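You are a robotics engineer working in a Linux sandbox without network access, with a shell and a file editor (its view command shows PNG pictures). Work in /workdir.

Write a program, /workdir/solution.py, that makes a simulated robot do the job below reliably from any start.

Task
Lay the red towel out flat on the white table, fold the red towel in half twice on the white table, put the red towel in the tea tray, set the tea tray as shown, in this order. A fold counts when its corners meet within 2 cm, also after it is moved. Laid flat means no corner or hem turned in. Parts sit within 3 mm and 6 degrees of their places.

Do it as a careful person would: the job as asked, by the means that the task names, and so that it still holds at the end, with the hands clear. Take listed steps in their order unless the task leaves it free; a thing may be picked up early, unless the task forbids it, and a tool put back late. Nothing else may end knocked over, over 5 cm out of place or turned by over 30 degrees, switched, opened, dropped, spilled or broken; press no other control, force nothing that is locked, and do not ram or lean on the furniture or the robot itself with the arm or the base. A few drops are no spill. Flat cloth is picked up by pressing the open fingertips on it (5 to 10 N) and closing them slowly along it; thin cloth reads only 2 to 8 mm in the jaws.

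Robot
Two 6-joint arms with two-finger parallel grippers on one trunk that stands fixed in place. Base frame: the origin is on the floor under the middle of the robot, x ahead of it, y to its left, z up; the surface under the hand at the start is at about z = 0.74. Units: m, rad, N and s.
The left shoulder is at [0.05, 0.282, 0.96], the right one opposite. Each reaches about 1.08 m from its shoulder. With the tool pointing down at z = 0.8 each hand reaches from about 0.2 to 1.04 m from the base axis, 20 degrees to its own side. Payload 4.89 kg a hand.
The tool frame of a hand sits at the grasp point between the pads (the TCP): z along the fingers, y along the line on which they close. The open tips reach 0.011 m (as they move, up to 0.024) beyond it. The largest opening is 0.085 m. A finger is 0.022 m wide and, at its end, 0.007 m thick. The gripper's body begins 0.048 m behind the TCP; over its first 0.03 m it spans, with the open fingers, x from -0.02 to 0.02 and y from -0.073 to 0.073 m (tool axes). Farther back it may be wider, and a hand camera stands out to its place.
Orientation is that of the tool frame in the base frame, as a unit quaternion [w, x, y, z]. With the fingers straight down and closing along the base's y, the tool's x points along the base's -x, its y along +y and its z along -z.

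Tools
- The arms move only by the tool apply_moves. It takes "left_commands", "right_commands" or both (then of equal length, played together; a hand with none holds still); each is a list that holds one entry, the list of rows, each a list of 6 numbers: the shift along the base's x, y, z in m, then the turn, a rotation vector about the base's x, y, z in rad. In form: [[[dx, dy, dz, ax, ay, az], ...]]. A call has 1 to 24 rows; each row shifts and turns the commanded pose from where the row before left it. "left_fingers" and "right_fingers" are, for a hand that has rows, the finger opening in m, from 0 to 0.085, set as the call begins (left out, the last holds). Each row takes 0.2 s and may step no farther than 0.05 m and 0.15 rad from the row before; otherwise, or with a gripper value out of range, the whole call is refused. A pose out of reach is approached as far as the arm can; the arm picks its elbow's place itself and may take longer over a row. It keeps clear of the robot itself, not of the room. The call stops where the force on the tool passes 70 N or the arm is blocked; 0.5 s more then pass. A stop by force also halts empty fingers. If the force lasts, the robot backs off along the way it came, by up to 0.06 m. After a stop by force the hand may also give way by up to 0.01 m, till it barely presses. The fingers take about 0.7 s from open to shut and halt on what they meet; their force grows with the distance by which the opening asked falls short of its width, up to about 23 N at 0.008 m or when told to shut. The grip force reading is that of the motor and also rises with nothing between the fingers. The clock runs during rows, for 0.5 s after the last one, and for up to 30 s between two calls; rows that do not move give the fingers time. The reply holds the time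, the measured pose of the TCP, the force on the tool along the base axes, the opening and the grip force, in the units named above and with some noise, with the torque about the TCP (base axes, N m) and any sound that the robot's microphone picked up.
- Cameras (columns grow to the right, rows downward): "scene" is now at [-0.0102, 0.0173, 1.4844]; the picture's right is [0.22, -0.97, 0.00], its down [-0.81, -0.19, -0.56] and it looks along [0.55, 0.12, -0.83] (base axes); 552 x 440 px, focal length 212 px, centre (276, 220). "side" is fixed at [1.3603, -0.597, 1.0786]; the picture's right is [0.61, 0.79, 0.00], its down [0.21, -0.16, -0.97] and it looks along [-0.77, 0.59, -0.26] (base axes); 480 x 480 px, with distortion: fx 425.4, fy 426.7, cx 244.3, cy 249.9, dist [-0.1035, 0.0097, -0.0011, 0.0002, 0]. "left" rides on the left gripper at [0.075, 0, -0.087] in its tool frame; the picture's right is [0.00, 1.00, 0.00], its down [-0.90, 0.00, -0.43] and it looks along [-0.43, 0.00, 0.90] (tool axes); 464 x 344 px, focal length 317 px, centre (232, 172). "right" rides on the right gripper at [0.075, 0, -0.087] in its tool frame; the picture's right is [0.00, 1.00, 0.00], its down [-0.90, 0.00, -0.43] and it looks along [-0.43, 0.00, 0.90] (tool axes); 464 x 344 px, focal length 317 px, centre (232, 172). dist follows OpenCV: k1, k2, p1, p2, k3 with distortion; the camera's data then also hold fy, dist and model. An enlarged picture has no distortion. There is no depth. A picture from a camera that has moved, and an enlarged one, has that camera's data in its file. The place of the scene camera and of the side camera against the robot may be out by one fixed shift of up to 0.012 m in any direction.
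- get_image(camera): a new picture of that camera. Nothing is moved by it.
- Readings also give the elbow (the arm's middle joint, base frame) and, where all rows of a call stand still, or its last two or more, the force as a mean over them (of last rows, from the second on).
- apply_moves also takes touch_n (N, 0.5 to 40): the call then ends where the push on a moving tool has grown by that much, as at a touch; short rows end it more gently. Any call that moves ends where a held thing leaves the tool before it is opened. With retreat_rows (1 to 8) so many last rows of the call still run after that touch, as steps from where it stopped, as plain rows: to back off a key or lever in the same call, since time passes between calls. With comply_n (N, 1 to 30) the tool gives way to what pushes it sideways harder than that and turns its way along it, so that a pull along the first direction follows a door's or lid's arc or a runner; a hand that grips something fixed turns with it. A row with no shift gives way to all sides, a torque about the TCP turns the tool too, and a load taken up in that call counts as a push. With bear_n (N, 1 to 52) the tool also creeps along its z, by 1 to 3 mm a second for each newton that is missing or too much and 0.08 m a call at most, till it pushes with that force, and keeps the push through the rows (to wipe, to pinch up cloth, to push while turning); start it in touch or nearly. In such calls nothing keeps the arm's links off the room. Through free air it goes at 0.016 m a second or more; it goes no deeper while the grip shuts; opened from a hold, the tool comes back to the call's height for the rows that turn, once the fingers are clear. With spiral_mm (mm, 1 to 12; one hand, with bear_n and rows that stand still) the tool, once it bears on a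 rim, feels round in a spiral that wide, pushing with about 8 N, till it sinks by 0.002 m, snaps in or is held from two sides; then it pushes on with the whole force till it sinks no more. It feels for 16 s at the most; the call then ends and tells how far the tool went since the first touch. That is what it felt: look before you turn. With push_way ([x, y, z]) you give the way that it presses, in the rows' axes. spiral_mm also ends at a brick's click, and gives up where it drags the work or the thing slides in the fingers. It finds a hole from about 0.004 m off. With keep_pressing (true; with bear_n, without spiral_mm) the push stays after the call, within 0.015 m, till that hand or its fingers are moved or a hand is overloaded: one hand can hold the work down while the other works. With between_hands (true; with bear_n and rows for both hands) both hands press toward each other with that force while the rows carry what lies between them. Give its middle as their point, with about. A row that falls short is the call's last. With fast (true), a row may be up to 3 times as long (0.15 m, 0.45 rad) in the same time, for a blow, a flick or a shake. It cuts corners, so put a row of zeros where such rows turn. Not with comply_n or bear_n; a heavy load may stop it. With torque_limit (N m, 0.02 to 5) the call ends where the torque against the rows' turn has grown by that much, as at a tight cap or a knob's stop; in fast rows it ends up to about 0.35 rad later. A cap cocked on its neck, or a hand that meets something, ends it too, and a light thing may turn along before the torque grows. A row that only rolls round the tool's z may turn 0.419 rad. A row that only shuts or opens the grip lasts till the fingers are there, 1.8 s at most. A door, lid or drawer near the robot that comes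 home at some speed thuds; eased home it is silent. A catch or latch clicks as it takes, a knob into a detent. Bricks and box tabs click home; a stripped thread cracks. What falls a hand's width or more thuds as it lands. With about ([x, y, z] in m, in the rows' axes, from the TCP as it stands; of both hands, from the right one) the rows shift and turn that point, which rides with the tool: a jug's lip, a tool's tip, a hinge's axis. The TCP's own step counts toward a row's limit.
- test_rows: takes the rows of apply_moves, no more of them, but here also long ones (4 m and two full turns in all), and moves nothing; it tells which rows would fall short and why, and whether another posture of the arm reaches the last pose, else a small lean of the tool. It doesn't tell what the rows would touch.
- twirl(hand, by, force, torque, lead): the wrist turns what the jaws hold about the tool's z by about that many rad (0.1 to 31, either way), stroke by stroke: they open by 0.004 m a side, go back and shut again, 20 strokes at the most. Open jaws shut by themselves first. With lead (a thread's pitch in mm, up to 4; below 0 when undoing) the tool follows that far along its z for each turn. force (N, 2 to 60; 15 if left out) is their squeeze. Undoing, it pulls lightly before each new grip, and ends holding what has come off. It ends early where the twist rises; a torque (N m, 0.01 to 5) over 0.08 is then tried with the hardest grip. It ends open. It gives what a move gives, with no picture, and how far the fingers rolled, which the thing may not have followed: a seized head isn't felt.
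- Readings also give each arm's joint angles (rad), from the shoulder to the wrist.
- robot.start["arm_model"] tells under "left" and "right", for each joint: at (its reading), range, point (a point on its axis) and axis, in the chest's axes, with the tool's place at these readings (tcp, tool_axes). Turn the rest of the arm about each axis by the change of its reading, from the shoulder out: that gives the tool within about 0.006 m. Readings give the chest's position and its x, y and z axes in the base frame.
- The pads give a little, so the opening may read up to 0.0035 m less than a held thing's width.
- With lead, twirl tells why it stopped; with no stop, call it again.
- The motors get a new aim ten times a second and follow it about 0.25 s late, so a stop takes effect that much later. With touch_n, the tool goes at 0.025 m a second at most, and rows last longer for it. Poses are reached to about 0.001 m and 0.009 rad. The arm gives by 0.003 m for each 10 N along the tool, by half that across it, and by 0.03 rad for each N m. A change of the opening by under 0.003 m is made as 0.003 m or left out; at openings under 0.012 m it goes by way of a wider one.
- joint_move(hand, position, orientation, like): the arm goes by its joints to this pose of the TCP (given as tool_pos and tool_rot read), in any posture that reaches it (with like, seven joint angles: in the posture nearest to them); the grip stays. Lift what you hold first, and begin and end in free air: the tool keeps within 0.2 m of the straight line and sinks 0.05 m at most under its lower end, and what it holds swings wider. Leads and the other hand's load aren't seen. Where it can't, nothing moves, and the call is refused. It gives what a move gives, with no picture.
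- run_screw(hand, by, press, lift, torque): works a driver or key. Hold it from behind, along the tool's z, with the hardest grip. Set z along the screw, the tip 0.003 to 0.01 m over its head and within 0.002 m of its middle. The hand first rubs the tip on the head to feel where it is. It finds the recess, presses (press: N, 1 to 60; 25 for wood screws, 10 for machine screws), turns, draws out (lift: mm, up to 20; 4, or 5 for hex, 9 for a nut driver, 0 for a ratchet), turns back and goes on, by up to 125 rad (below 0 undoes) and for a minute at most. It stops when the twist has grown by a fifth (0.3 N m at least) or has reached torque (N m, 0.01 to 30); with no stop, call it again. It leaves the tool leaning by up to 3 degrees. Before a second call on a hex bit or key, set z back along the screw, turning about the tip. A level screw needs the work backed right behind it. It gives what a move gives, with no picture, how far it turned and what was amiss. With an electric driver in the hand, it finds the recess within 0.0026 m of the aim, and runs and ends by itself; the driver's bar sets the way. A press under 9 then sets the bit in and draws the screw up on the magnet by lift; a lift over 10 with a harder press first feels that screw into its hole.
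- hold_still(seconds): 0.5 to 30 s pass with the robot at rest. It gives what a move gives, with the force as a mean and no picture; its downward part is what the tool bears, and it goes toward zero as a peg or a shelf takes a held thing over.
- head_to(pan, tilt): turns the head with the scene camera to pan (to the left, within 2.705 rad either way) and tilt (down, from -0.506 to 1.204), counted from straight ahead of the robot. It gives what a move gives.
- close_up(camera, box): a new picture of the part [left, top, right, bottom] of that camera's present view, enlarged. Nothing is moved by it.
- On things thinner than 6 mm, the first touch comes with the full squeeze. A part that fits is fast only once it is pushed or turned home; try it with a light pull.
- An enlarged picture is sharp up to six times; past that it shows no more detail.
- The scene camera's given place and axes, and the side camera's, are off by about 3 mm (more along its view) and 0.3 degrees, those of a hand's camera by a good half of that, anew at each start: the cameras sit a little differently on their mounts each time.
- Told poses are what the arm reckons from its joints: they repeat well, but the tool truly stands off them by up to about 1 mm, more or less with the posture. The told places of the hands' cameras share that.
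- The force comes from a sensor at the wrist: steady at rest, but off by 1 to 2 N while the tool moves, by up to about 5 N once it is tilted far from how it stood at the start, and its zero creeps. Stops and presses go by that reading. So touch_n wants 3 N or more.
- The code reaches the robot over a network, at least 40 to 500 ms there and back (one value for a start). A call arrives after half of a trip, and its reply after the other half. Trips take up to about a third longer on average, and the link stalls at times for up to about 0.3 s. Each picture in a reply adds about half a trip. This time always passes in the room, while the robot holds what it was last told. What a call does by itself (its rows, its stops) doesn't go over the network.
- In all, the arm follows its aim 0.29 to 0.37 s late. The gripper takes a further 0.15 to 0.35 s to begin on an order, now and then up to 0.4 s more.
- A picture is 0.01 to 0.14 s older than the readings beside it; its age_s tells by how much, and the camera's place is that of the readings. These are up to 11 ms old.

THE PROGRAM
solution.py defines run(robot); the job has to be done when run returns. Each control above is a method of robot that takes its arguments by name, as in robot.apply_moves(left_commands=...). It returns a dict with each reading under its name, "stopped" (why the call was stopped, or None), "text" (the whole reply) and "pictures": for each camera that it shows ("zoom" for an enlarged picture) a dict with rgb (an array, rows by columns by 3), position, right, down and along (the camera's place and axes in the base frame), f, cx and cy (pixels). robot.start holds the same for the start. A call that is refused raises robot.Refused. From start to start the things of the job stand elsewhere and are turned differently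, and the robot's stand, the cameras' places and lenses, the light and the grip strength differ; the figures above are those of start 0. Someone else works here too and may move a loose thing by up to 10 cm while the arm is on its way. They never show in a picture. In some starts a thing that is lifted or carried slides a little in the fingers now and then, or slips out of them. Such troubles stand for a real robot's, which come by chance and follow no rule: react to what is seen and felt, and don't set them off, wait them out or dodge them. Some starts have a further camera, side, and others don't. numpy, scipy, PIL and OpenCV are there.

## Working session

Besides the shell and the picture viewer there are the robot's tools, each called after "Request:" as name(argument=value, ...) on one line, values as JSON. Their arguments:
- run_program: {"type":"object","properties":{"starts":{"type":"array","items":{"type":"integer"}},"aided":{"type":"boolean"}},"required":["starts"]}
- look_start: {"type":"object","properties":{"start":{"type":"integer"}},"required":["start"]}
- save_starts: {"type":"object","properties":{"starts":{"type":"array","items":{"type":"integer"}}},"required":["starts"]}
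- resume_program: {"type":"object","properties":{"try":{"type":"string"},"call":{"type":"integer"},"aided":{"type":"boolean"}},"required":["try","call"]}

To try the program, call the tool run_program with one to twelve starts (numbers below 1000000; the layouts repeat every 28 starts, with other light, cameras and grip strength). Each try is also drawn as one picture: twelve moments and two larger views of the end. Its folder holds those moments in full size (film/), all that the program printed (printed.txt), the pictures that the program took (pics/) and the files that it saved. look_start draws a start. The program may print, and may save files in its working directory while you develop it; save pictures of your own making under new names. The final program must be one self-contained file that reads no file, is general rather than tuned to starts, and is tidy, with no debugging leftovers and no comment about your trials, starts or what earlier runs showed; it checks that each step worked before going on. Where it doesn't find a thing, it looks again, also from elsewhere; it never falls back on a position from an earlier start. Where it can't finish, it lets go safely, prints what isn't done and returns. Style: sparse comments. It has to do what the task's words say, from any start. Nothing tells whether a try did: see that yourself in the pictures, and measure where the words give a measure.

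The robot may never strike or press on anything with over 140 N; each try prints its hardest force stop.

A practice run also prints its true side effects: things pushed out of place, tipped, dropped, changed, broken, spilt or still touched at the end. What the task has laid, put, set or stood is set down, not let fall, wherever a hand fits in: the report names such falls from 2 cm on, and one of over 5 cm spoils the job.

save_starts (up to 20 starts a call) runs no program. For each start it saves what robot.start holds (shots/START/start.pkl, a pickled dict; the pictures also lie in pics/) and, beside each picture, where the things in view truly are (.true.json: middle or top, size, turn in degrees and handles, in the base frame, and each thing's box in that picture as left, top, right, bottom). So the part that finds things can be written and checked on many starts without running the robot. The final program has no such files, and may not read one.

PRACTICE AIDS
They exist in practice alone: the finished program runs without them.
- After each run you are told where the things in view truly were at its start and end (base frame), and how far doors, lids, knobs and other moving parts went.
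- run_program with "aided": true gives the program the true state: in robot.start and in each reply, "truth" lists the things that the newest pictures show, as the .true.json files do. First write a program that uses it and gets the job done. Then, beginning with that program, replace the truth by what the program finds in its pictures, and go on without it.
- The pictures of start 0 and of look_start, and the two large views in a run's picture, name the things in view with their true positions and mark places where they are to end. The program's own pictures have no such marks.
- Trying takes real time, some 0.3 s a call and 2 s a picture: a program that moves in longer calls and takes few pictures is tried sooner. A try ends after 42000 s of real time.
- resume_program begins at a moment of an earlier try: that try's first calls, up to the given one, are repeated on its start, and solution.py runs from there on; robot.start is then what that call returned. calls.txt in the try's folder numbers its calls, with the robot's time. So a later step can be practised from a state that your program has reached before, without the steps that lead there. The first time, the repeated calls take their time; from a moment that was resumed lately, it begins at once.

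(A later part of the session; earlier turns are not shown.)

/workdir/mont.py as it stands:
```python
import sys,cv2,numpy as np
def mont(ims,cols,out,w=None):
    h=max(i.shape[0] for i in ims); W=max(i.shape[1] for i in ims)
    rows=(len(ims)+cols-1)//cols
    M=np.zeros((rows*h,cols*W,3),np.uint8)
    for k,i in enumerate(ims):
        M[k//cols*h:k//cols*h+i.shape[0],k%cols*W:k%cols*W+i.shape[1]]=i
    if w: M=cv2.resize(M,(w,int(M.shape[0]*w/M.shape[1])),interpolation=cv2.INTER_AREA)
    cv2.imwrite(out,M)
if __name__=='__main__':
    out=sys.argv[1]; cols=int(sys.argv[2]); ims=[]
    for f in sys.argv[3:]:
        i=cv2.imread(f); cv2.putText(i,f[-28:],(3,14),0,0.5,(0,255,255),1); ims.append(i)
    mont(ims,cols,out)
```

View /workdir/v/m1.png

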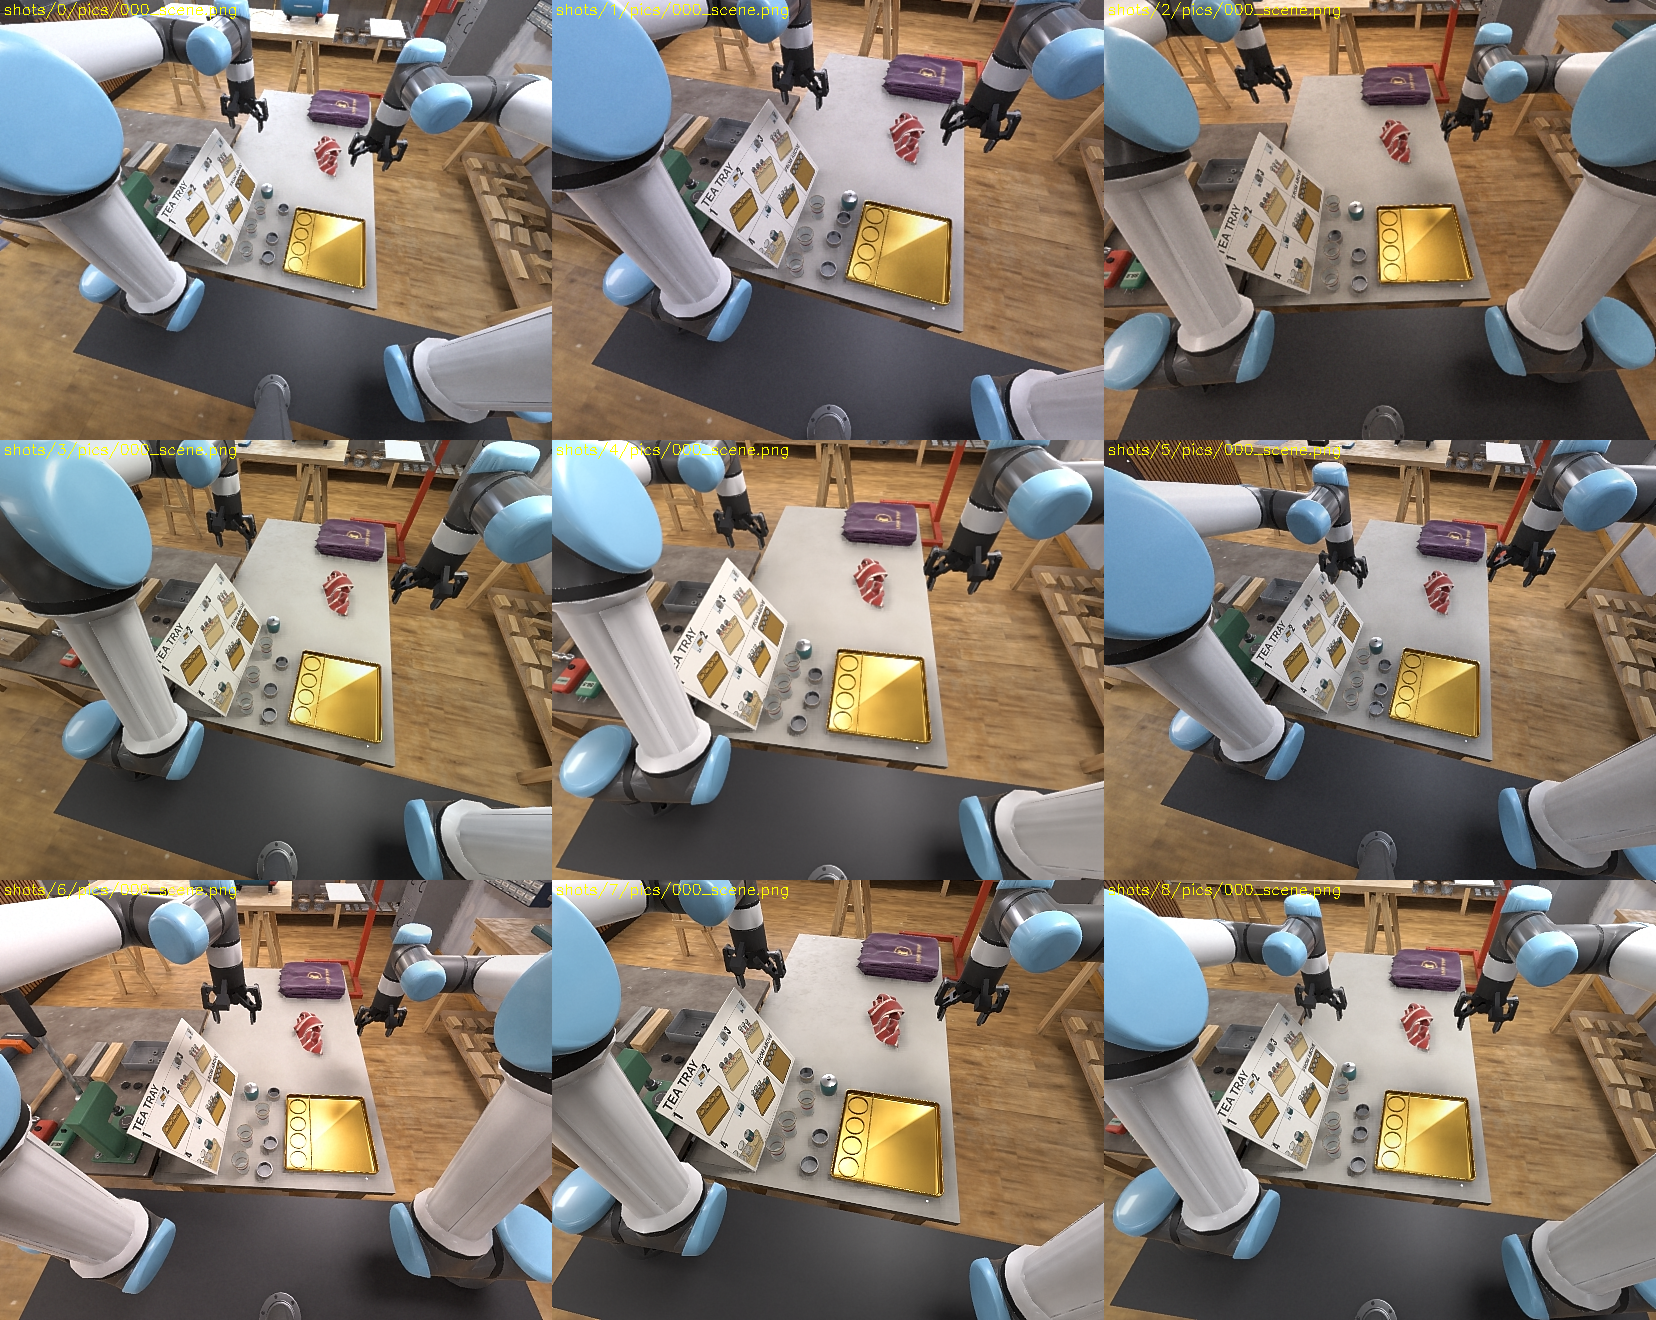

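View /workdir/v/m2.png

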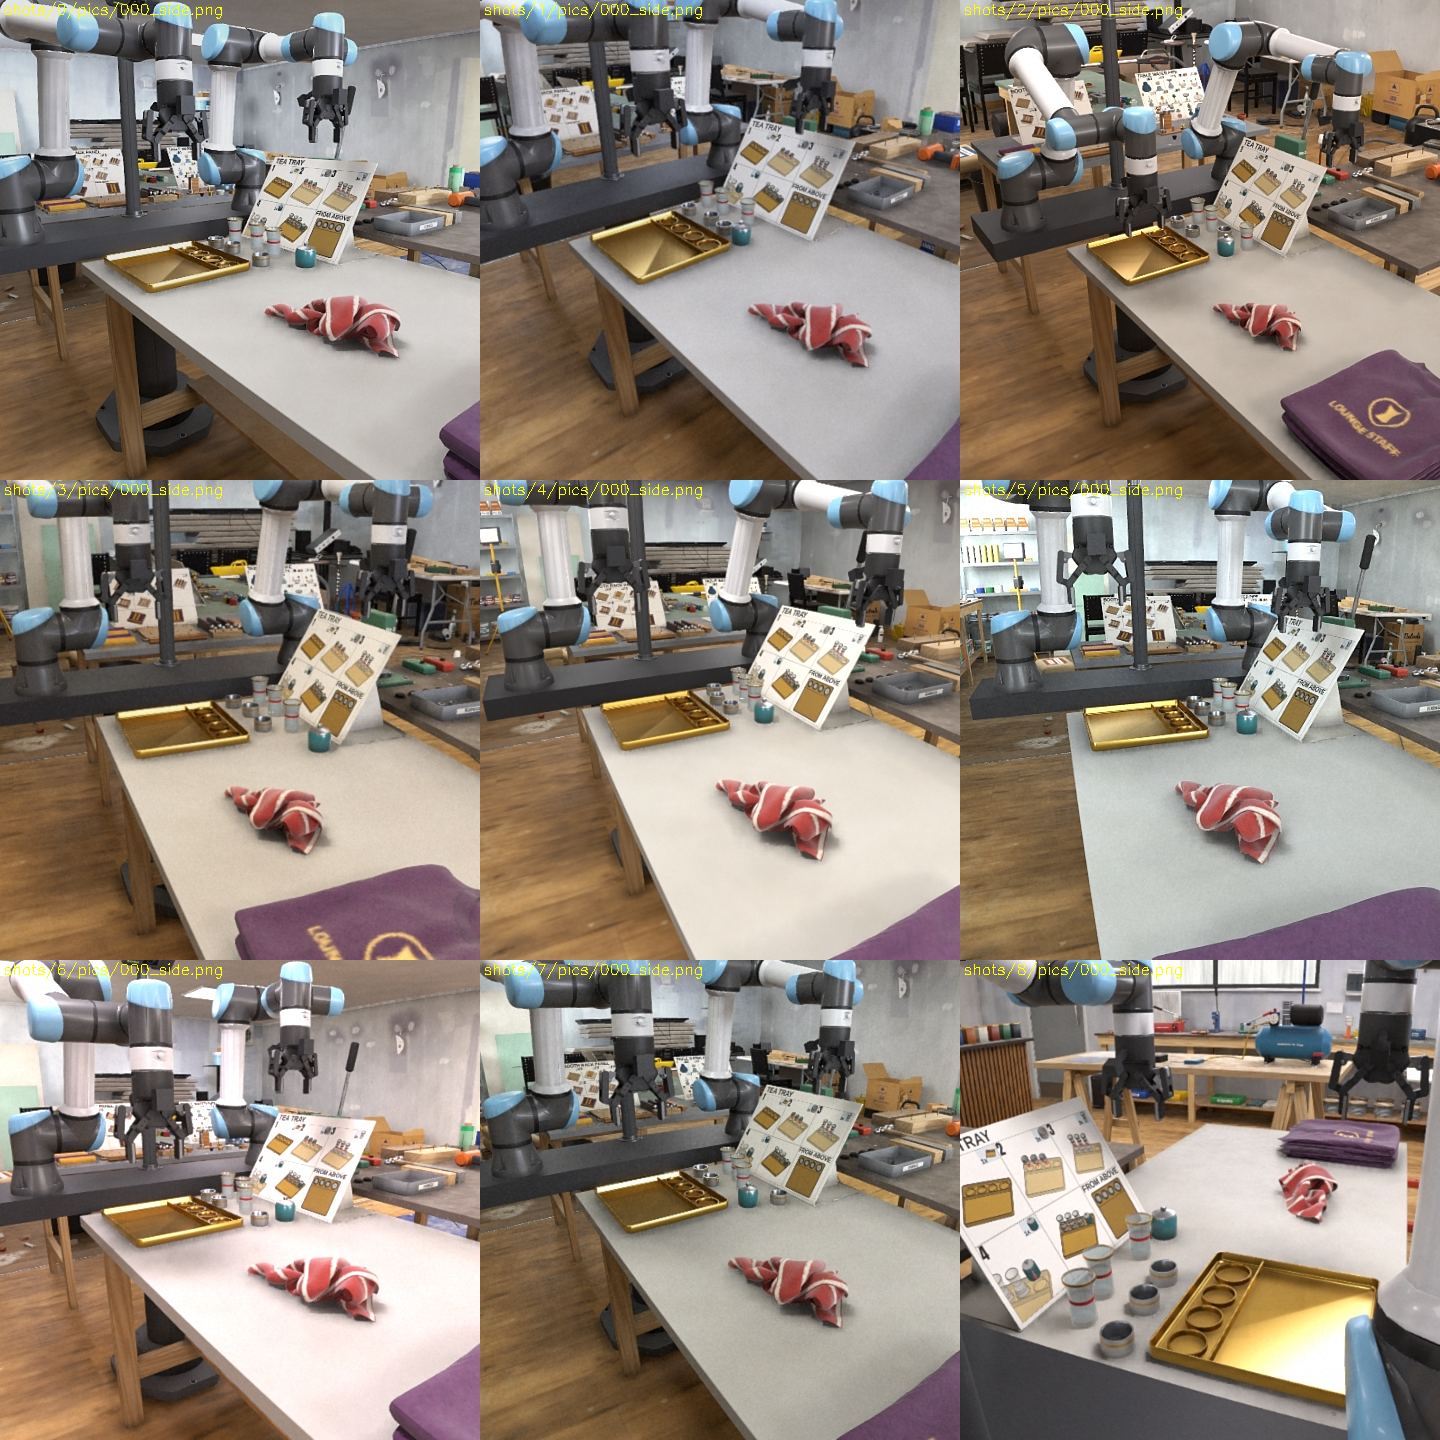

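```bash
cd /workdir; cat > summ.py <<'E'
import json,glob,pickle,numpy as np
for s in sorted(int(p.split('/')[1]) for p in glob.glob('shots/*')):
    d=pickle.load(open(f'shots/{s}/start.pkl','rb'))
    seen={}
    for c in d['pictures']:
        t=json.load(open(f'shots/{s}/pics/000_{c}.true.json'))['things']
        for x in t:
            n=x['name']
            if 'top' in x: n+='_top'
            k=(n,tuple(x.get('centre',x.get('top'))))
            seen[k]=x
    L=list(seen.values())
    g=lambda n:[x for x in L if x['name']==n and 'centre' in x]
    f=lambda x:'(%.2f,%.2f%s)'%(x['centre'][0],x['centre'][1],'' if not x.get('tilt') else ' T%d'%x['tilt'])
    tw=g('red towel')[0]
    tb=[x for x in L if x['name']=='white table'][0]
    tr=[x for x in L if x['name']=='tea tray' and 'top' in x][0]
    print(s,len(d['pictures']),'tw',tw['centre'][:2],tw['lies_open'],'tab',tb['top'],tb['yaw'],'tray',tr['top'][:2],tr['yaw'],'H',*map(f,g('glass holder')),'G',*map(f,g('gold-rimmed tea glass')),'S',*map(f,g('sugar shaker')),'L',*[f(x)+str(x['yaw']) for x in g('tea tray leaflet')])
    print('     other',set(x['name'] for x in L)-{'red towel','white table','tea tray','glass holder','gold-rimmed tea glass','sugar shaker','tea tray leaflet','hex nut','fixings tray','upholstery button','button press lever','button press ram'}) if set(x['name'] for x in L)-{'red towel','white table','tea tray','glass holder','gold-rimmed tea glass','sugar shaker','tea tray leaflet','hex nut','fixings tray','upholstery button','button press lever','button press ram'} else None
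E
python3 summ.py
```

```text
0 4 tw [0.93, -0.049] 0.17 tab [0.87, 0.085, 0.74] 0.0 tray [0.395, -0.138] 0.0 H (0.29,0.11) (0.37,0.11) (0.52,0.10) G (0.28,0.18) (0.38,0.20) (0.47,0.18) S (0.59,0.19) L (0.44,0.34)0.0
1 4 tw [0.93, -0.049] 0.17 tab [0.87, 0.085, 0.74] 0.0 tray [0.395, -0.138] 0.0 H (0.26,0.10) (0.36,0.11) (0.44,0.10) G (0.24,0.19) (0.33,0.19) (0.45,0.19) S (0.52,0.10) L (0.44,0.34)0.0
2 4 tw [0.93, -0.099] 0.17 tab [0.87, 0.035, 0.74] 0.0 tray [0.395, -0.188] 0.0 H (0.25,0.06) (0.34,0.06) (0.41,0.14) G (0.26,0.14) (0.34,0.14) (0.52,0.15) S (0.52,0.07) L
3 4 tw [0.93, -0.049] 0.17 tab [0.87, 0.085, 0.74] 0.0 tray [0.395, -0.138] 0.0 H (0.26,0.11) (0.34,0.13) (0.46,0.11) G (0.27,0.19) (0.37,0.19) (0.50,0.18) S (0.63,0.19) L (0.43,0.34)-1.0
4 4 tw [0.93, -0.049] 0.17 tab [0.87, 0.085, 0.74] 0.0 tray [0.395, -0.138] 0.0 H (0.26,0.13) (0.34,0.10) (0.42,0.11) G (0.29,0.20) (0.36,0.19) (0.43,0.18) S (0.52,0.16) L
5 4 tw [0.93, -0.049] 0.17 tab [0.87, 0.085, 0.74] 0.0 tray [0.395, -0.138] 0.0 H (0.27,0.09) (0.34,0.09) (0.44,0.10) G (0.27,0.17) (0.34,0.18) (0.43,0.18) S (0.52,0.16) L (0.43,0.34)-1.0
6 4 tw [0.93, -0.099] 0.17 tab [0.87, 0.035, 0.74] 0.0 tray [0.395, -0.188] 0.0 H (0.24,0.06) (0.33,0.05) (0.54,0.05) G (0.25,0.13) (0.34,0.13) (0.43,0.08) S (0.54,0.13) L (0.44,0.30)-1.0
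7 4 tw [0.93, -0.049] 0.17 tab [0.87, 0.085, 0.74] 0.0 tray [0.395, -0.138] 0.0 H (0.27,0.11) (0.36,0.10) (0.57,0.19) G (0.29,0.20) (0.36,0.19) (0.45,0.15) S (0.54,0.11) L (0.44,0.34)0.0
8 4 tw [0.93, -0.049] 0.17 tab [0.87, 0.085, 0.74] 0.0 tray [0.395, -0.138] 0.0 H (0.26,0.10) (0.36,0.11) (0.44,0.11) G (0.29,0.18) (0.37,0.19) (0.51,0.19) S (0.60,0.19) L (0.44,0.34)0.0
9 4 tw [0.93, -0.099] 0.17 tab [0.87, 0.035, 0.74] 0.0 tray [0.395, -0.188] 0.0 H (0.27,0.04) (0.27,0.13) (0.45,0.07) G (0.54,0.14) (0.39,0.08 T87) (0.45,0.14 T5) S (0.55,0.06) L (0.50,0.34 T71)29.0
10 4 tw [0.93, -0.049] 0.17 tab [0.87, 0.085, 0.74] 0.0 tray [0.395, -0.138] 0.0 H (0.25,0.09) (0.57,0.20) (0.41,0.10) G (0.29,0.19) (0.37,0.17) (0.45,0.19) S (0.51,0.10) L (0.44,0.34)0.0
11 4 tw [0.93, -0.049] 0.17 tab [0.87, 0.085, 0.74] 0.0 tray [0.395, -0.138] 0.0 H (0.29,0.12) (0.36,0.11) (0.50,0.11) G (0.27,0.19) (0.35,0.20) (0.55,0.19) S (0.46,0.19) L (0.44,0.34)0.0
12 4 tw [0.93, -0.099] 0.17 tab [0.87, 0.035, 0.74] 0.0 tray [0.395, -0.188] 0.0 H (0.24,0.05) (0.34,0.09) (0.44,0.07) G (0.26,0.15) (0.37,0.16) (0.45,0.14) S (0.54,0.12) L (0.44,0.30)-1.0
13 4 tw [0.93, -0.049] 0.17 tab [0.87, 0.085, 0.74] 0.0 tray [0.395, -0.138] 0.0 H (0.25,0.11) (0.36,0.11) (0.45,0.11) G (0.28,0.19) (0.40,0.20) (0.50,0.20) S (0.53,0.11) L (0.44,0.34)0.0
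14 4 tw [0.93, -0.049] 0.17 tab [0.87, 0.085, 0.74] 0.0 tray [0.395, -0.138] 0.0 H (0.26,0.10) (0.34,0.10) (0.54,0.18) G (0.47,0.10) (0.35,0.19) (0.44,0.19) S (0.27,0.19) L (0.44,0.34)0.0
15 4 tw [0.93, -0.049] 0.17 tab [0.87, 0.085, 0.74] 0.0 tray [0.395, -0.138] 0.0 H (0.24,0.10) (0.36,0.10) (0.44,0.10) G (0.28,0.20) (0.37,0.18) (0.49,0.19) S (0.51,0.10) L (0.44,0.34)0.0
16 4 tw [0.93, -0.049] 0.17 tab [0.87, 0.085, 0.74] 0.0 tray [0.395, -0.138] 0.0 H (0.35,0.11) (0.44,0.11) (0.55,0.20) G (0.26,0.12) (0.36,0.21) (0.45,0.20) S (0.53,0.11) L (0.44,0.34)0.0
17 4 tw [0.93, -0.099] 0.17 tab [0.87, 0.035, 0.74] 0.0 tray [0.395, -0.188] 0.0 H (0.26,0.05) (0.34,0.05) (0.50,0.13) G (0.28,0.13) (0.40,0.13) (0.59,0.14) S (0.47,0.05) L (0.44,0.30)-1.0
18 4 tw [0.93, -0.049] 0.17 tab [0.87, 0.085, 0.74] 0.0 tray [0.395, -0.138] 0.0 H (0.25,0.12) (0.35,0.12) (0.43,0.11) G (0.27,0.20) (0.44,0.20) (0.52,0.19) S (0.52,0.11) L (0.44,0.34)0.0
19 4 tw [0.93, -0.049] 0.17 tab [0.87, 0.085, 0.74] 0.0 tray [0.395, -0.138] 0.0 H (0.25,0.10) (0.31,0.10) (0.46,0.10) G (0.28,0.18) (0.43,0.19) (0.53,0.19) S (0.55,0.11) L (0.45,0.33)1.0
20 4 tw [0.93, -0.049] 0.17 tab [0.87, 0.085, 0.74] 0.0 tray [0.395, -0.138] 0.0 H (0.28,0.11) (0.37,0.10) (0.44,0.12) G (0.26,0.20) (0.34,0.18) (0.48,0.20) S (0.53,0.13) L (0.44,0.34)0.0
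21 4 tw [0.93, -0.049] 0.17 tab [0.87, 0.085, 0.74] 0.0 tray [0.395, -0.138] 0.0 H (0.26,0.10) (0.35,0.10) (0.43,0.10) G (0.29,0.19) (0.37,0.17) (0.45,0.18) S (0.54,0.17) L (0.45,0.33)0.0
22 4 tw [0.93, -0.049] 0.17 tab [0.87, 0.085, 0.74] 0.0 tray [0.395, -0.138] 0.0 H (0.26,0.10) (0.34,0.10) (0.44,0.13) G (0.27,0.19) (0.37,0.18) (0.51,0.19) S (0.54,0.10) L (0.44,0.34)0.0
23 4 tw [0.93, -0.049] 0.17 tab [0.87, 0.085, 0.74] 0.0 tray [0.395, -0.138] 0.0 H (0.27,0.10) (0.35,0.09) (0.45,0.11) G (0.28,0.19) (0.35,0.18) (0.45,0.19) S (0.53,0.15) L (0.45,0.33)0.0
24 4 tw [0.93, -0.099] 0.17 tab [0.87, 0.035, 0.74] 0.0 tray [0.395, -0.188] 0.0 H (0.25,0.05) (0.33,0.05) (0.43,0.06) G (0.26,0.15) (0.36,0.15) (0.45,0.14) S (0.53,0.13) L (0.44,0.30)-1.0
25 4 tw [0.93, -0.049] 0.17 tab [0.87, 0.085, 0.74] 0.0 tray [0.395, -0.138] 0.0 H (0.28,0.10) (0.38,0.09) (0.49,0.10) G (0.28,0.18) (0.37,0.19) (0.46,0.19) S (0.54,0.18) L (0.47,0.34)0.0
26 4 tw [0.93, -0.049] 0.17 tab [0.87, 0.085, 0.74] 0.0 tray [0.395, -0.138] 0.0 H (0.29,0.11) (0.37,0.10) (0.43,0.10) G (0.28,0.20) (0.37,0.19) (0.44,0.18) S (0.53,0.16) L (0.44,0.34)0.0
27 4 tw [0.93, -0.049] 0.17 tab [0.87, 0.085, 0.74] 0.0 tray [0.395, -0.138] 0.0 H (0.25,0.10) (0.36,0.12) (0.44,0.10) G (0.28,0.19) (0.36,0.19) (0.44,0.19) S (0.53,0.17) L (0.44,0.34)-2.0
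28 4 tw [0.93, -0.049] 0.17 tab [0.87, 0.085, 0.74] 0.0 tray [0.395, -0.138] 0.0 H (0.29,0.11) (0.37,0.11) (0.52,0.10) G (0.28,0.18) (0.38,0.20) (0.47,0.18) S (0.59,0.19) L (0.44,0.34)0.0
29 4 tw [0.93, -0.049] 0.17 tab [0.87, 0.085, 0.74] 0.0 tray [0.395, -0.138] 0.0 H (0.26,0.10) (0.36,0.11) (0.44,0.10) G (0.24,0.19) (0.33,0.19) (0.45,0.19) S (0.52,0.10) L (0.44,0.34)0.0
30 4 tw [0.93, -0.099] 0.17 tab [0.87, 0.035, 0.74] 0.0 tray [0.395, -0.188] 0.0 H (0.25,0.06) (0.34,0.06) (0.41,0.14) G (0.26,0.14) (0.34,0.14) (0.52,0.15) S (0.52,0.07) L (0.44,0.30)-1.0
31 4 tw [0.93, -0.049] 0.17 tab [0.87, 0.085, 0.74] 0.0 tray [0.395, -0.138] 0.0 H (0.26,0.11) (0.34,0.13) (0.46,0.11) G (0.27,0.19) (0.37,0.19) (0.50,0.18) S (0.63,0.19) L (0.43,0.34)-1.0
32 4 tw [0.93, -0.049] 0.17 tab [0.87, 0.085, 0.74] 0.0 tray [0.395, -0.138] 0.0 H (0.26,0.13) (0.34,0.10) (0.42,0.11) G (0.29,0.20) (0.36,0.19) (0.43,0.18) S (0.52,0.16) L (0.44,0.34)0.0
33 4 tw [0.93, -0.049] 0.17 tab [0.87, 0.085, 0.74] 0.0 tray [0.395, -0.138] 0.0 H (0.27,0.09) (0.34,0.09) (0.44,0.10) G (0.27,0.17) (0.34,0.18) (0.43,0.18) S (0.52,0.16) L (0.43,0.34)-1.0
34 4 tw [0.93, -0.099] 0.17 tab [0.87, 0.035, 0.74] 0.0 tray [0.395, -0.188] 0.0 H (0.24,0.06) (0.33,0.05) (0.54,0.05) G (0.25,0.13) (0.34,0.13) (0.43,0.08) S (0.54,0.13) L (0.44,0.30)-1.0
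35 4 tw [0.93, -0.049] 0.17 tab [0.87, 0.085, 0.74] 0.0 tray [0.395, -0.138] 0.0 H (0.27,0.11) (0.36,0.10) (0.57,0.19) G (0.29,0.20) (0.36,0.19) (0.45,0.15) S (0.54,0.11) L (0.44,0.34)0.0
56 4 tw [0.93, -0.049] 0.17 tab [0.87, 0.085, 0.74] 0.0 tray [0.395, -0.138] 0.0 H (0.29,0.11) (0.37,0.11) (0.52,0.10) G (0.28,0.18) (0.38,0.20) (0.47,0.18) S (0.59,0.19) L (0.44,0.34)0.0
57 4 tw [0.93, -0.049] 0.17 tab [0.87, 0.085, 0.74] 0.0 tray [0.395, -0.138] 0.0 H (0.26,0.10) (0.36,0.11) (0.44,0.10) G (0.24,0.19) (0.33,0.19) (0.45,0.19) S (0.52,0.10) L
58 4 tw [0.93, -0.099] 0.17 tab [0.87, 0.035, 0.74] 0.0 tray [0.395, -0.188] 0.0 H (0.25,0.06) (0.34,0.06) (0.41,0.14) G (0.26,0.14) (0.34,0.14) (0.52,0.15) S (0.52,0.07) L (0.44,0.30)-1.0
59 4 tw [0.93, -0.049] 0.17 tab [0.87, 0.085, 0.74] 0.0 tray [0.395, -0.138] 0.0 H (0.26,0.11) (0.34,0.13) (0.46,0.11) G (0.27,0.19) (0.37,0.19) (0.50,0.18) S (0.63,0.19) L (0.43,0.34)-1.0
```

```bash
cd /workdir; cat > solution.py <<'E'
import numpy as np, cv2
from scipy.spatial.transform import Rotation as Rot
def R_of(q): return Rot.from_quat([q[1],q[2],q[3],q[0]]).as_matrix()
def go(robot,st,hand,p,R):
    p0=np.array(st[hand+'_tool_pos']);R0=R_of(st[hand+'_tool_rot'])
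    d=np.array(p)-p0; rv=Rot.from_matrix(R@R0.T).as_rotvec()
    n=int(max(np.ceil(np.linalg.norm(d)/0.04),np.ceil(np.linalg.norm(rv)/0.14),1))
    rows=[list(map(float,np.r_[d/n,rv/n]))]*n
    while rows:
        st=robot.apply_moves(**{hand+'_commands':[rows[:24]]}); rows=rows[24:]
    return st
def run(robot):
    st=robot.start
    D=np.diag([-1.,1,-1])
    r=robot.close_up(camera='scene',box=[150,120,270,270])
    print(r['text']); print({k:{a:(b.shape if a=='rgb' else b) for a,b in v.items()} for k,v in r['pictures'].items()})
    R=Rot.from_rotvec([0.3,0,0]).as_matrix()@Rot.from_rotvec([0,0,np.pi/2]).as_matrix()@D
    st=go(robot,st,'right',[0.44,0.02,1.08],R)
    print(st['text'], list(st['pictures']))
    st=robot.get_image(camera='right')
    print(st['text'])
    for b in [[0,0,232,172],[232,0,464,172],[116,0,348,172],[0,100,232,272],[232,100,464,272]]:
        robot.close_up(camera='right',box=b)
E
```

```text
(no output)
```

Request:
run_program(starts=[0])

```text
start 0: the program ran to its end; ended at 5 s after 8 calls; force stops 0; side effects: none; picture: runs/003_start0/film.png
truly, at the start (base frame, m): red towel middle [0.93, -0.049, 0.768], its own corners [[0.955, -0.044, 0.741], [1.036, -0.049, 0.741], [0.87, -0.022, 0.755], [0.772, -0.105, 0.743]], 17% lying open; white table top [0.87, 0.085, 0.74], turned 0.0 degrees; tea tray top [0.395, -0.138, 0.744], turned 0.0 degrees; glass holder middle [0.287, 0.107, 0.755], turned 26.0 degrees; gold-rimmed tea glass middle [0.281, 0.184, 0.78], turned -85.0 degrees; glass holder middle [0.367, 0.111, 0.755], turned -7.0 degrees; gold-rimmed tea glass middle [0.378, 0.196, 0.78], turned -30.0 degrees; glass holder middle [0.515, 0.098, 0.755], turned 3.0 degrees; gold-rimmed tea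 glass middle [0.469, 0.184, 0.78], turned 67.0 degrees; sugar shaker middle [0.591, 0.19, 0.772], turned -4.0 degrees; tea tray leaflet middle [0.44, 0.344, 0.873], turned 0.0 degrees; tea tray middle [0.395, -0.095, 0.752], turned 0.0 degrees; upholstery button middle [0.52, 0.5, 0.806], turned 90.0 degrees; button press lever middle [0.375, 0.582, 1.125], turned to -0.0 degrees (shut 0.0, open 80.0); upholstery button middle [0.52, 0.545, 0.806], turned 90.0 degrees; button press ram middle [0.36, 0.55, 0.896], slid to 0.0 (shut 0.0, open 0.042)
truly, at the end (base frame, m): red towel middle [0.93, -0.049, 0.768], its own corners [[0.955, -0.044, 0.741], [1.036, -0.049, 0.741], [0.87, -0.022, 0.755], [0.772, -0.105, 0.743]], 17% lying open; white table top [0.87, 0.085, 0.74], turned 0.0 degrees; tea tray top [0.395, -0.138, 0.744], turned 0.0 degrees; glass holder middle [0.287, 0.107, 0.755], turned 26.0 degrees; gold-rimmed tea glass middle [0.281, 0.184, 0.78], turned -85.0 degrees; glass holder middle [0.367, 0.111, 0.755], turned -7.0 degrees; gold-rimmed tea glass middle [0.378, 0.196, 0.78], turned -30.0 degrees; glass holder middle [0.515, 0.098, 0.755], turned 3.0 degrees; gold-rimmed tea glass middle [0.469, 0.184, 0.78], turned 67.0 degrees; sugar shaker middle [0.591, 0.19, 0.772], turned -4.0 degrees; tea tray leaflet middle [0.44, 0.344, 0.873], turned 0.0 degrees; tea tray middle [0.395, -0.095, 0.752], turned 0.0 degrees; upholstery button middle [0.52, 0.5, 0.806], turned 90.0 degrees; button press lever middle [0.375, 0.582, 1.125], turned to -0.0 degrees (shut 0.0, open 80.0); upholstery button middle [0.52, 0.545, 0.806], turned 90.0 degrees; button press ram middle [0.36, 0.55, 0.896], slid to 0.0 (shut 0.0, open 0.042)
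truly, parts that move: button press lever turns from 0 (shut) to 80 (open) degrees: -0 at the start, -0 to -0 on the way, -0 at the end; button press ram slides from 0 (shut) to 42 (open) mm: 0 at the start, 0 to 0 on the way, 0 at the end
2.93 times; it has an f, cx and cy of its own
{'zoom': {'position': array([-0.0102,  0.0173,  1.4844]), 'right': array([ 0.2232, -0.9748,  0.    ]), 'down': array([-0.8081, -0.1851, -0.5592]), 'along': array([ 0.5451,  0.1248, -0.829 ]), 'f': 620.4, 'cx': 469.6, 'cy': 293.3, 'age_s': 0.018, 'rgb': (440, 552, 3)}}
time: 3.4
left_tool_pos: [0.5907, 0.2485, 1.0699]
left_tool_rot: [0.001, 0.0, 1.0, 0.0]
left_contact_force: [-0.5, -0.2, -0.2]
left_moment: [0.03, -0.07, -0.01]
left_grip_width: 0.0852
left_grasp_force: 0.1
left_joint angles: [0.07, 0.131, 0.0, 1.618, 1.751, 1.571, 0.07]
left_elbow: [0.1149, 0.409, 1.3811]
right_tool_pos: [0.4394, 0.0199, 1.0809]
right_tool_rot: [-0.107, 0.699, -0.699, -0.105]
right_contact_force: [-0.9, -0.5, -0.1]
right_moment: [0.07, -0.12, -0.03]
right_grip_width: 0.0852
right_grasp_force: 0.0
right_joint angles: [0.515, 0.07, 0.0, 1.724, 1.95, 1.311, -1.037]
right_elbow: [0.083, -0.399, 1.384]
right joints allow a turn about the tool's z of: [4.014, -1.92]
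chest position: [-0.0, 0.0001, 0.9598]
chest axes: [[1.0, 0.0, 0.0001], [0.0, 1.0, -0.0001], [-0.0001, 0.0001, 1.0]]
head pan, tilt: [0.225, 0.977] []
taken
```

Request:
look_start(start=9)

```text
time: 0.0
left_tool_pos: [0.5184, 0.2128, 1.0176]
left_tool_rot: [0.0, -0.001, 1.0, 0.0]
left_contact_force: [0.0, 0.0, 0.0]
left_moment: [0.0, 0.0, 0.0]
left_grip_width: 0.0851
left_grasp_force: 0.1
left_joint angles: [0.155, 0.031, 0.0, 1.864, 1.895, 1.571, 0.155]
left_elbow: [0.0718, 0.4109, 1.3848]
right_tool_pos: [0.5169, -0.2167, 1.0306]
right_tool_rot: [0.0, 0.0, 1.0, 0.0]
right_contact_force: [0.0, 0.0, 0.0]
right_moment: [0.0, 0.0, 0.0]
right_grip_width: 0.0851
right_grasp_force: 0.1
right_joint angles: [0.148, 0.014, 0.0, 1.847, 1.861, 1.571, 0.147]
right_elbow: [0.0649, -0.412, 1.3851]
chest position: [-0.0001, -0.0001, 0.9601]
chest axes: [[1.0, 0.0, 0.0], [0.0, 1.0, 0.0], [0.0, 0.0, 1.0]]
head pan, tilt: [0.033, 0.942]
pictures: runs/004_start9/pics/000_scene.png, runs/004_start9/pics/000_right.png, runs/004_start9/pics/000_left.png, runs/004_start9/pics/000_side.png
```

```bash
cd /workdir; ls runs/003_start0 runs/003_start0/*/; cat runs/003_start0/calls.txt; python3 mont.py v/m1.png 3 runs/003_start0/pics/*.png;  python3 mont.py v/m2.png 2 shots/9/pics/*.png
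```

```text
runs/003_start0:
calls.txt
film
film.png
pics
printed.txt
solution.py

runs/003_start0/film/:
00_0s.png
01_0s.png
02_0s.png
03_0s.png
04_0s.png
05_0s.png
06_5s.png
07_5s.png
08_5s.png
09_5s.png
10_5s.png
11_5s.png

runs/003_start0/pics/:
000_left.json
000_left.png
000_right.json
000_right.png
000_scene.json
000_scene.png
000_side.json
000_side.png
001_zoom.json
001_zoom.png
003_right.json
003_right.png
004_zoom.json
004_zoom.png
005_zoom.json
005_zoom.png
006_zoom.json
006_zoom.png
007_zoom.json
007_zoom.png
008_zoom.json
008_zoom.png
1 0.1 s close_up
2 3.4 s apply_moves
3 3.6 s get_image
4 3.8 s close_up
5 4.1 s close_up
6 4.3 s close_up
7 4.6 s close_up
8 4.8 s close_up
```

View /workdir/v/m1.png

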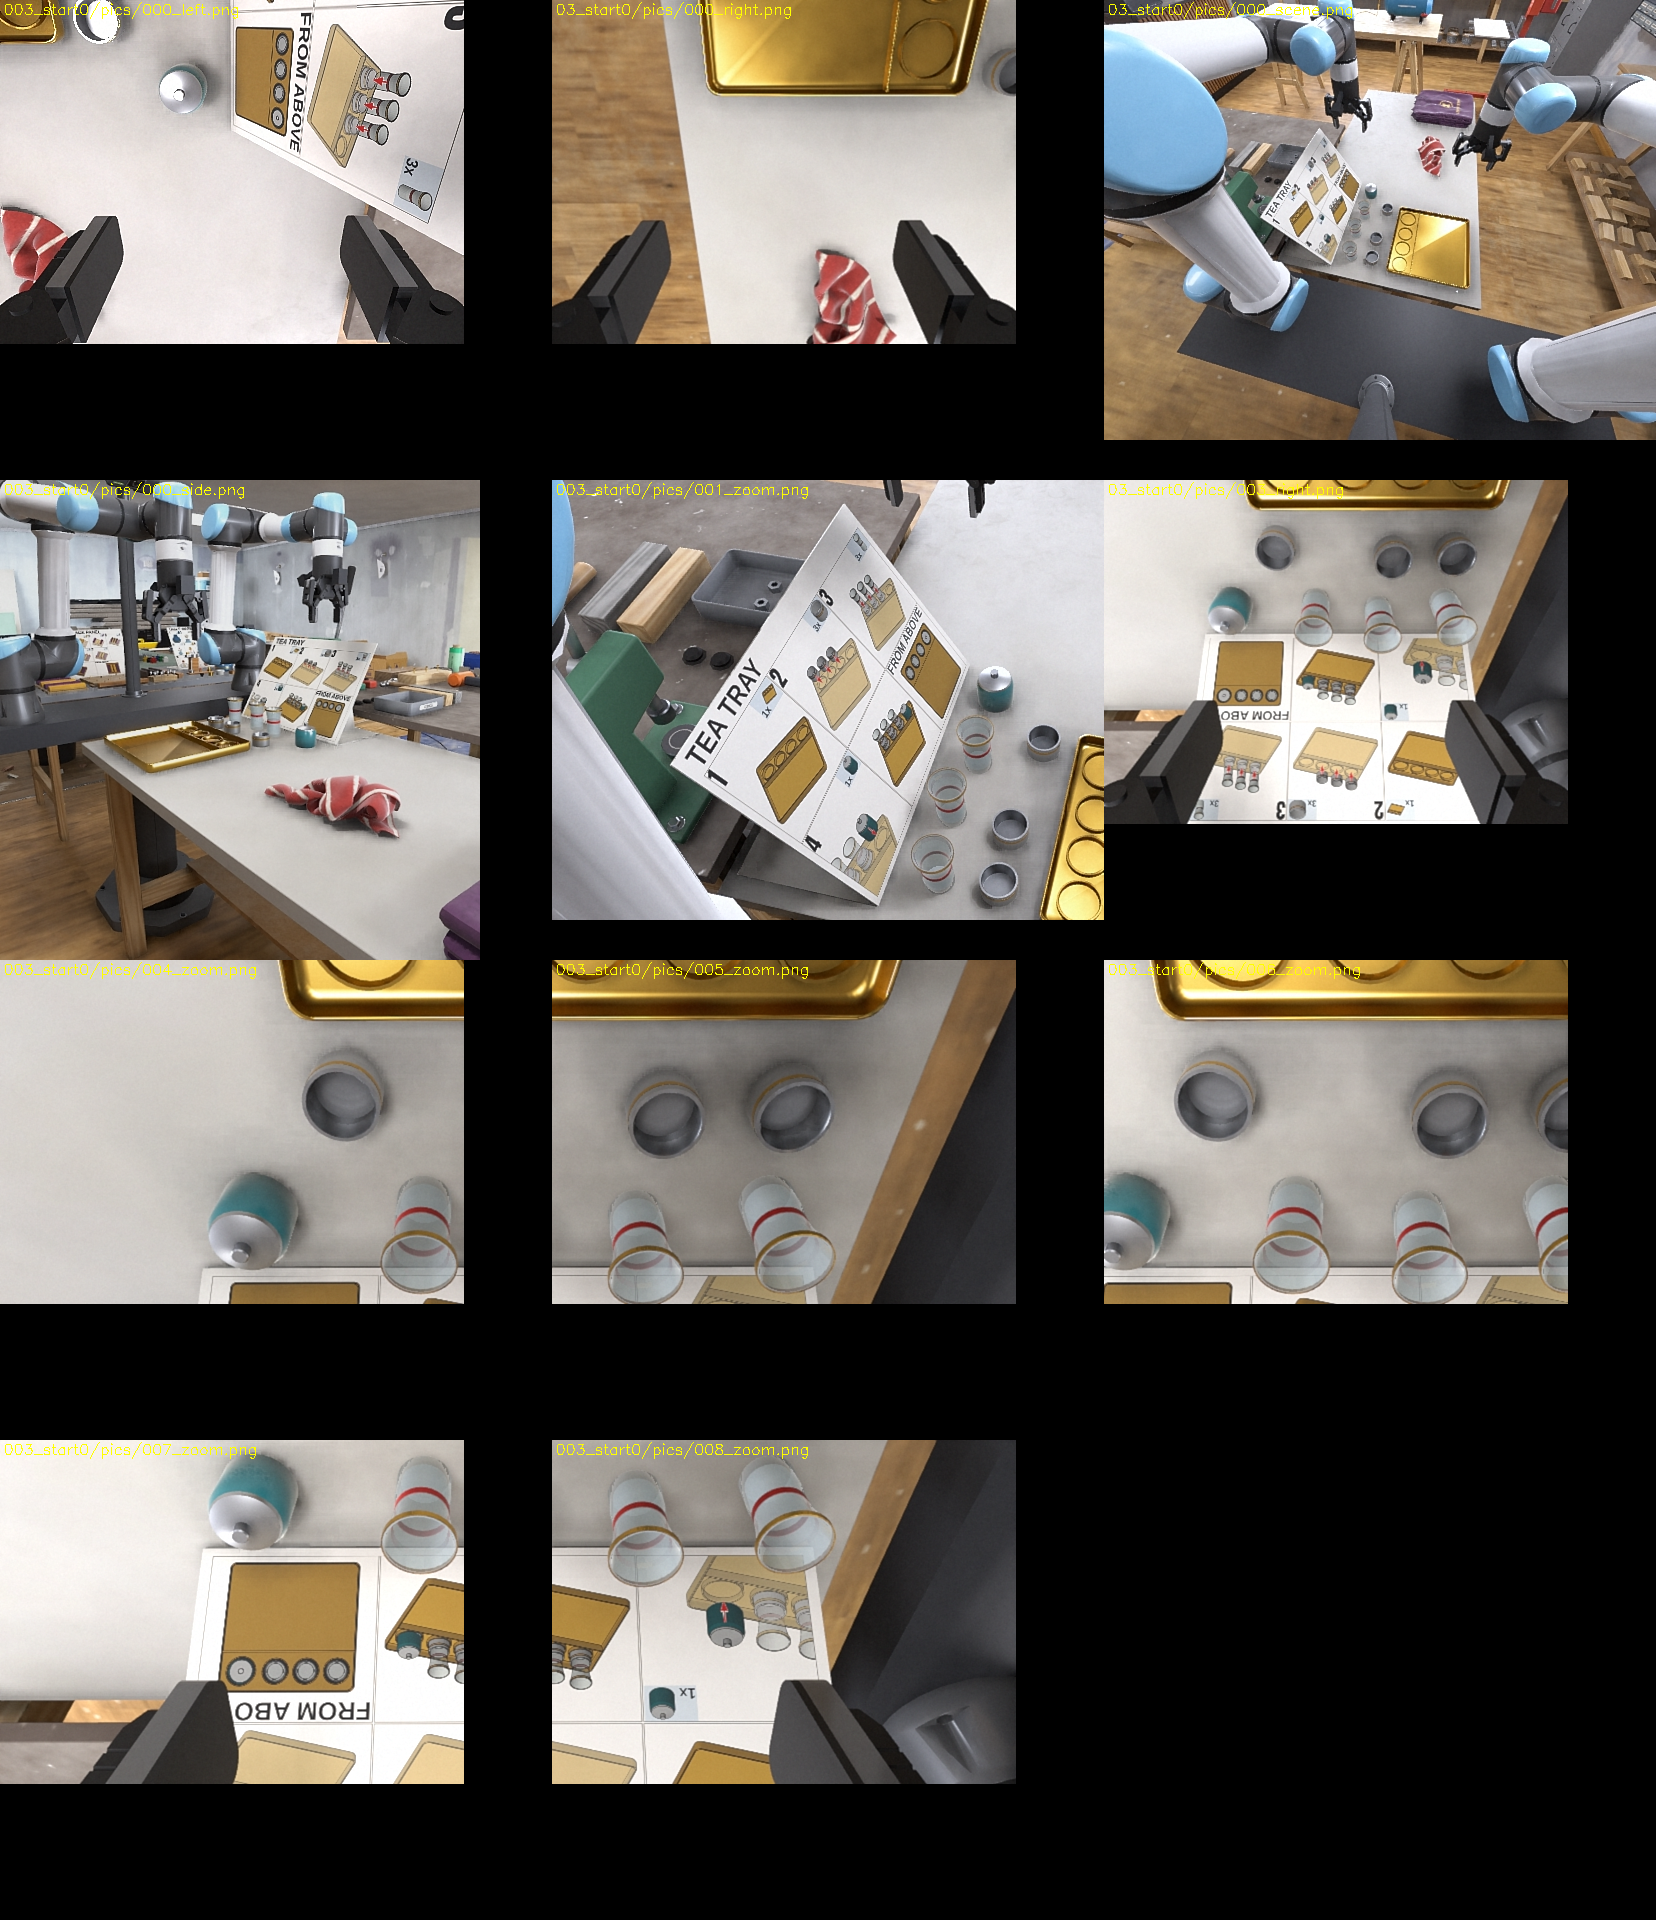

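View /workdir/v/m2.png

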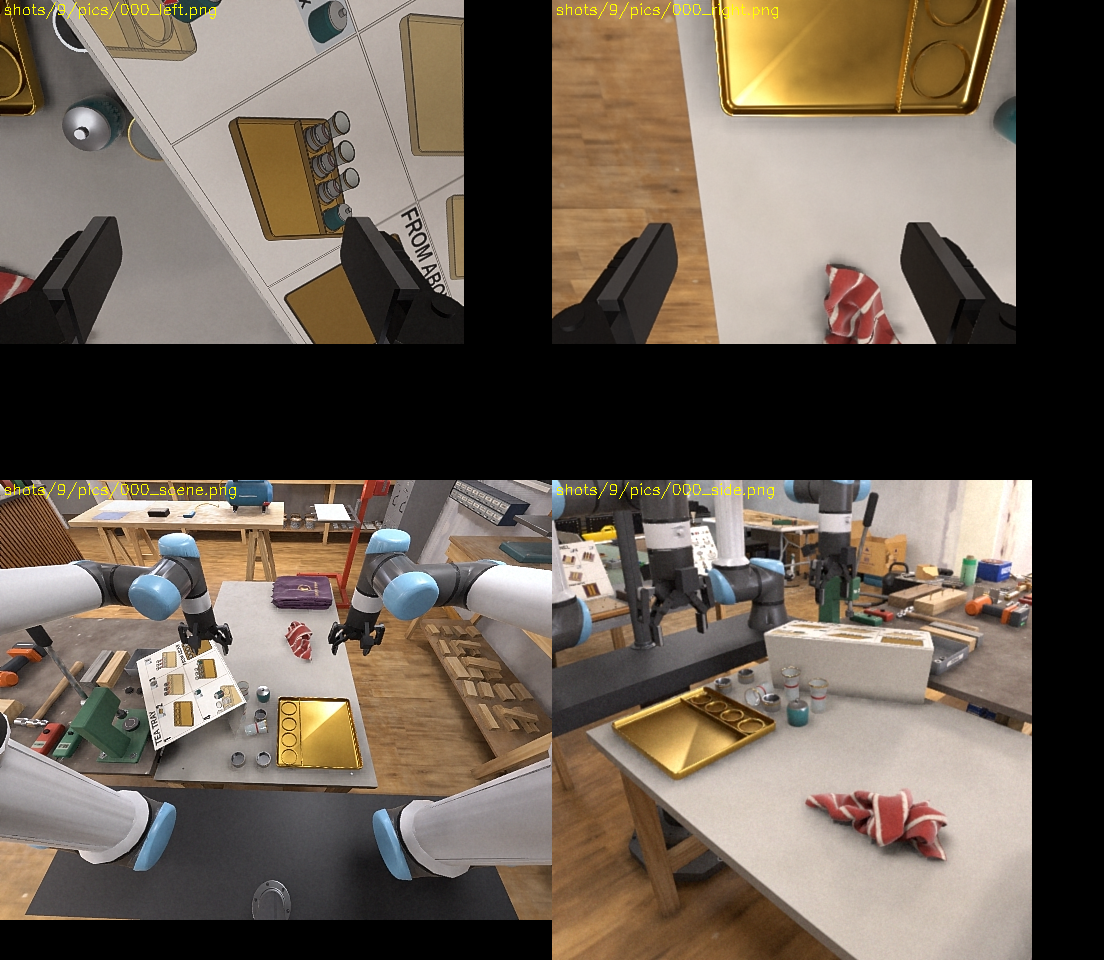

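```bash
cd /workdir; mkdir -p dev; cat > dev/lib0.py <<'E'
import numpy as np, cv2, time, json
from scipy.spatial.transform import Rotation as Rot
DOWN=np.diag([-1.,1,-1])
def R_of(q): return Rot.from_quat([q[1],q[2],q[3],q[0]]).as_matrix()
def rv(v): return Rot.from_rotvec(v).as_matrix()
def Rz(a): return rv([0,0,a])
def Rx(a): return rv([a,0,0])
def Ry(a): return rv([0,a,0])
class Bot:
    def __init__(s,robot):
        s.r=robot; s.st=dict(robot.start)
    def up(s,st):
        s.st.update({k:v for k,v in st.items()}); return st
    def pos(s,h): return np.array(s.st[h+'_tool_pos'])
    def rot(s,h): return R_of(s.st[h+'_tool_rot'])
    def go(s,left=None,right=None,v=0.2,w=0.7,lf=None,rf=None,tail=0,**kw):
        T={h:t for h,t in (('left',left),('right',right)) if t is not None}
        D={}
        n=1
        for h,t in T.items():
            p,R=t if isinstance(t,tuple) else (t,None)
            d=np.zeros(3) if p is None else np.array(p)-s.pos(h); r=np.zeros(3) if R is None else Rot.from_matrix(R@s.rot(h).T).as_rotvec()
            D[h]=np.r_[d,r]; n=max(n,int(np.ceil(np.linalg.norm(d)/(v*.2))),int(np.ceil(np.linalg.norm(r)/(w*.2))))
        rows={h:[list(map(float,d/n))]*n+[[0.]*6]*tail for h,d in D.items()}
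        N=n+tail
        for i in range(0,N,24):
            a={h+'_commands':[r[i:i+24]] for h,r in rows.items()}
            if lf is not None: a['left_fingers']=lf
            if rf is not None: a['right_fingers']=rf
            st=s.up(s.r.apply_moves(**a,**kw))
            if st['stopped']: print('stopped',st['stopped']); break
        return st
    def grip(s,h,w,n=5,**kw):
        return s.up(s.r.apply_moves(**{h+'_commands':[[[0.]*6]*n],h+'_fingers':w},**kw))
    def show(s,h,tag=''):
        print(tag,'t',s.st['time'],h,s.st[h+'_tool_pos'],'F',s.st[h+'_contact_force'],'w',s.st[h+'_grip_width'],'g',s.st[h+'_grasp_force'])
    def pic(s,c):
        st=s.r.get_image(camera=c)
        for t in st.get('truth',[]) if isinstance(st.get('truth'),list) else st.get('truth',{}).get('things',[]):
            if t['name']=='red towel': print('   towel',{k:v for k,v in t.items() if k not in('name','box')}); s.tw=t
        return st['pictures'][c]
E
cat > dev/e1.py <<'E'
def run(robot):
    b=Bot(robot)
    print(type(robot.start.get('truth')))
    b.go(left=[0.6,0.35,1.15],right=([0.78,-0.1,0.95],DOWN))
    b.pic('right')
    b.go(right=([0.95,-0.05,0.95],DOWN))
    b.pic('right')
    R=Rz(0.3)@DOWN
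    b.go(right=([0.785,-0.095,0.80],R),rf=0.05)
    b.pic('right');b.show('right')
    st=b.go(right=[0.785,-0.095,0.74],touch_n=4,v=0.05);b.show('right');print(st['text'])
    st=b.grip('right',0.05,3,bear_n=6);b.show('right');print(st['text'])
    st=b.grip('right',0.0,8,bear_n=6);b.show('right');print(st['text'])
    b.pic('right');b.pic('side')
    b.go(right=[0.80,-0.08,1.0]);b.show('right')
    b.pic('right');b.pic('side')
    b.go(right=[0.80,-0.05,1.3]);b.show('right')
    b.up(robot.hold_still(seconds=2));b.show('right')
    b.pic('right');b.pic('side');b.pic('scene')
E
cat dev/lib0.py dev/e1.py > solution.py
```

```text
(no output)
```

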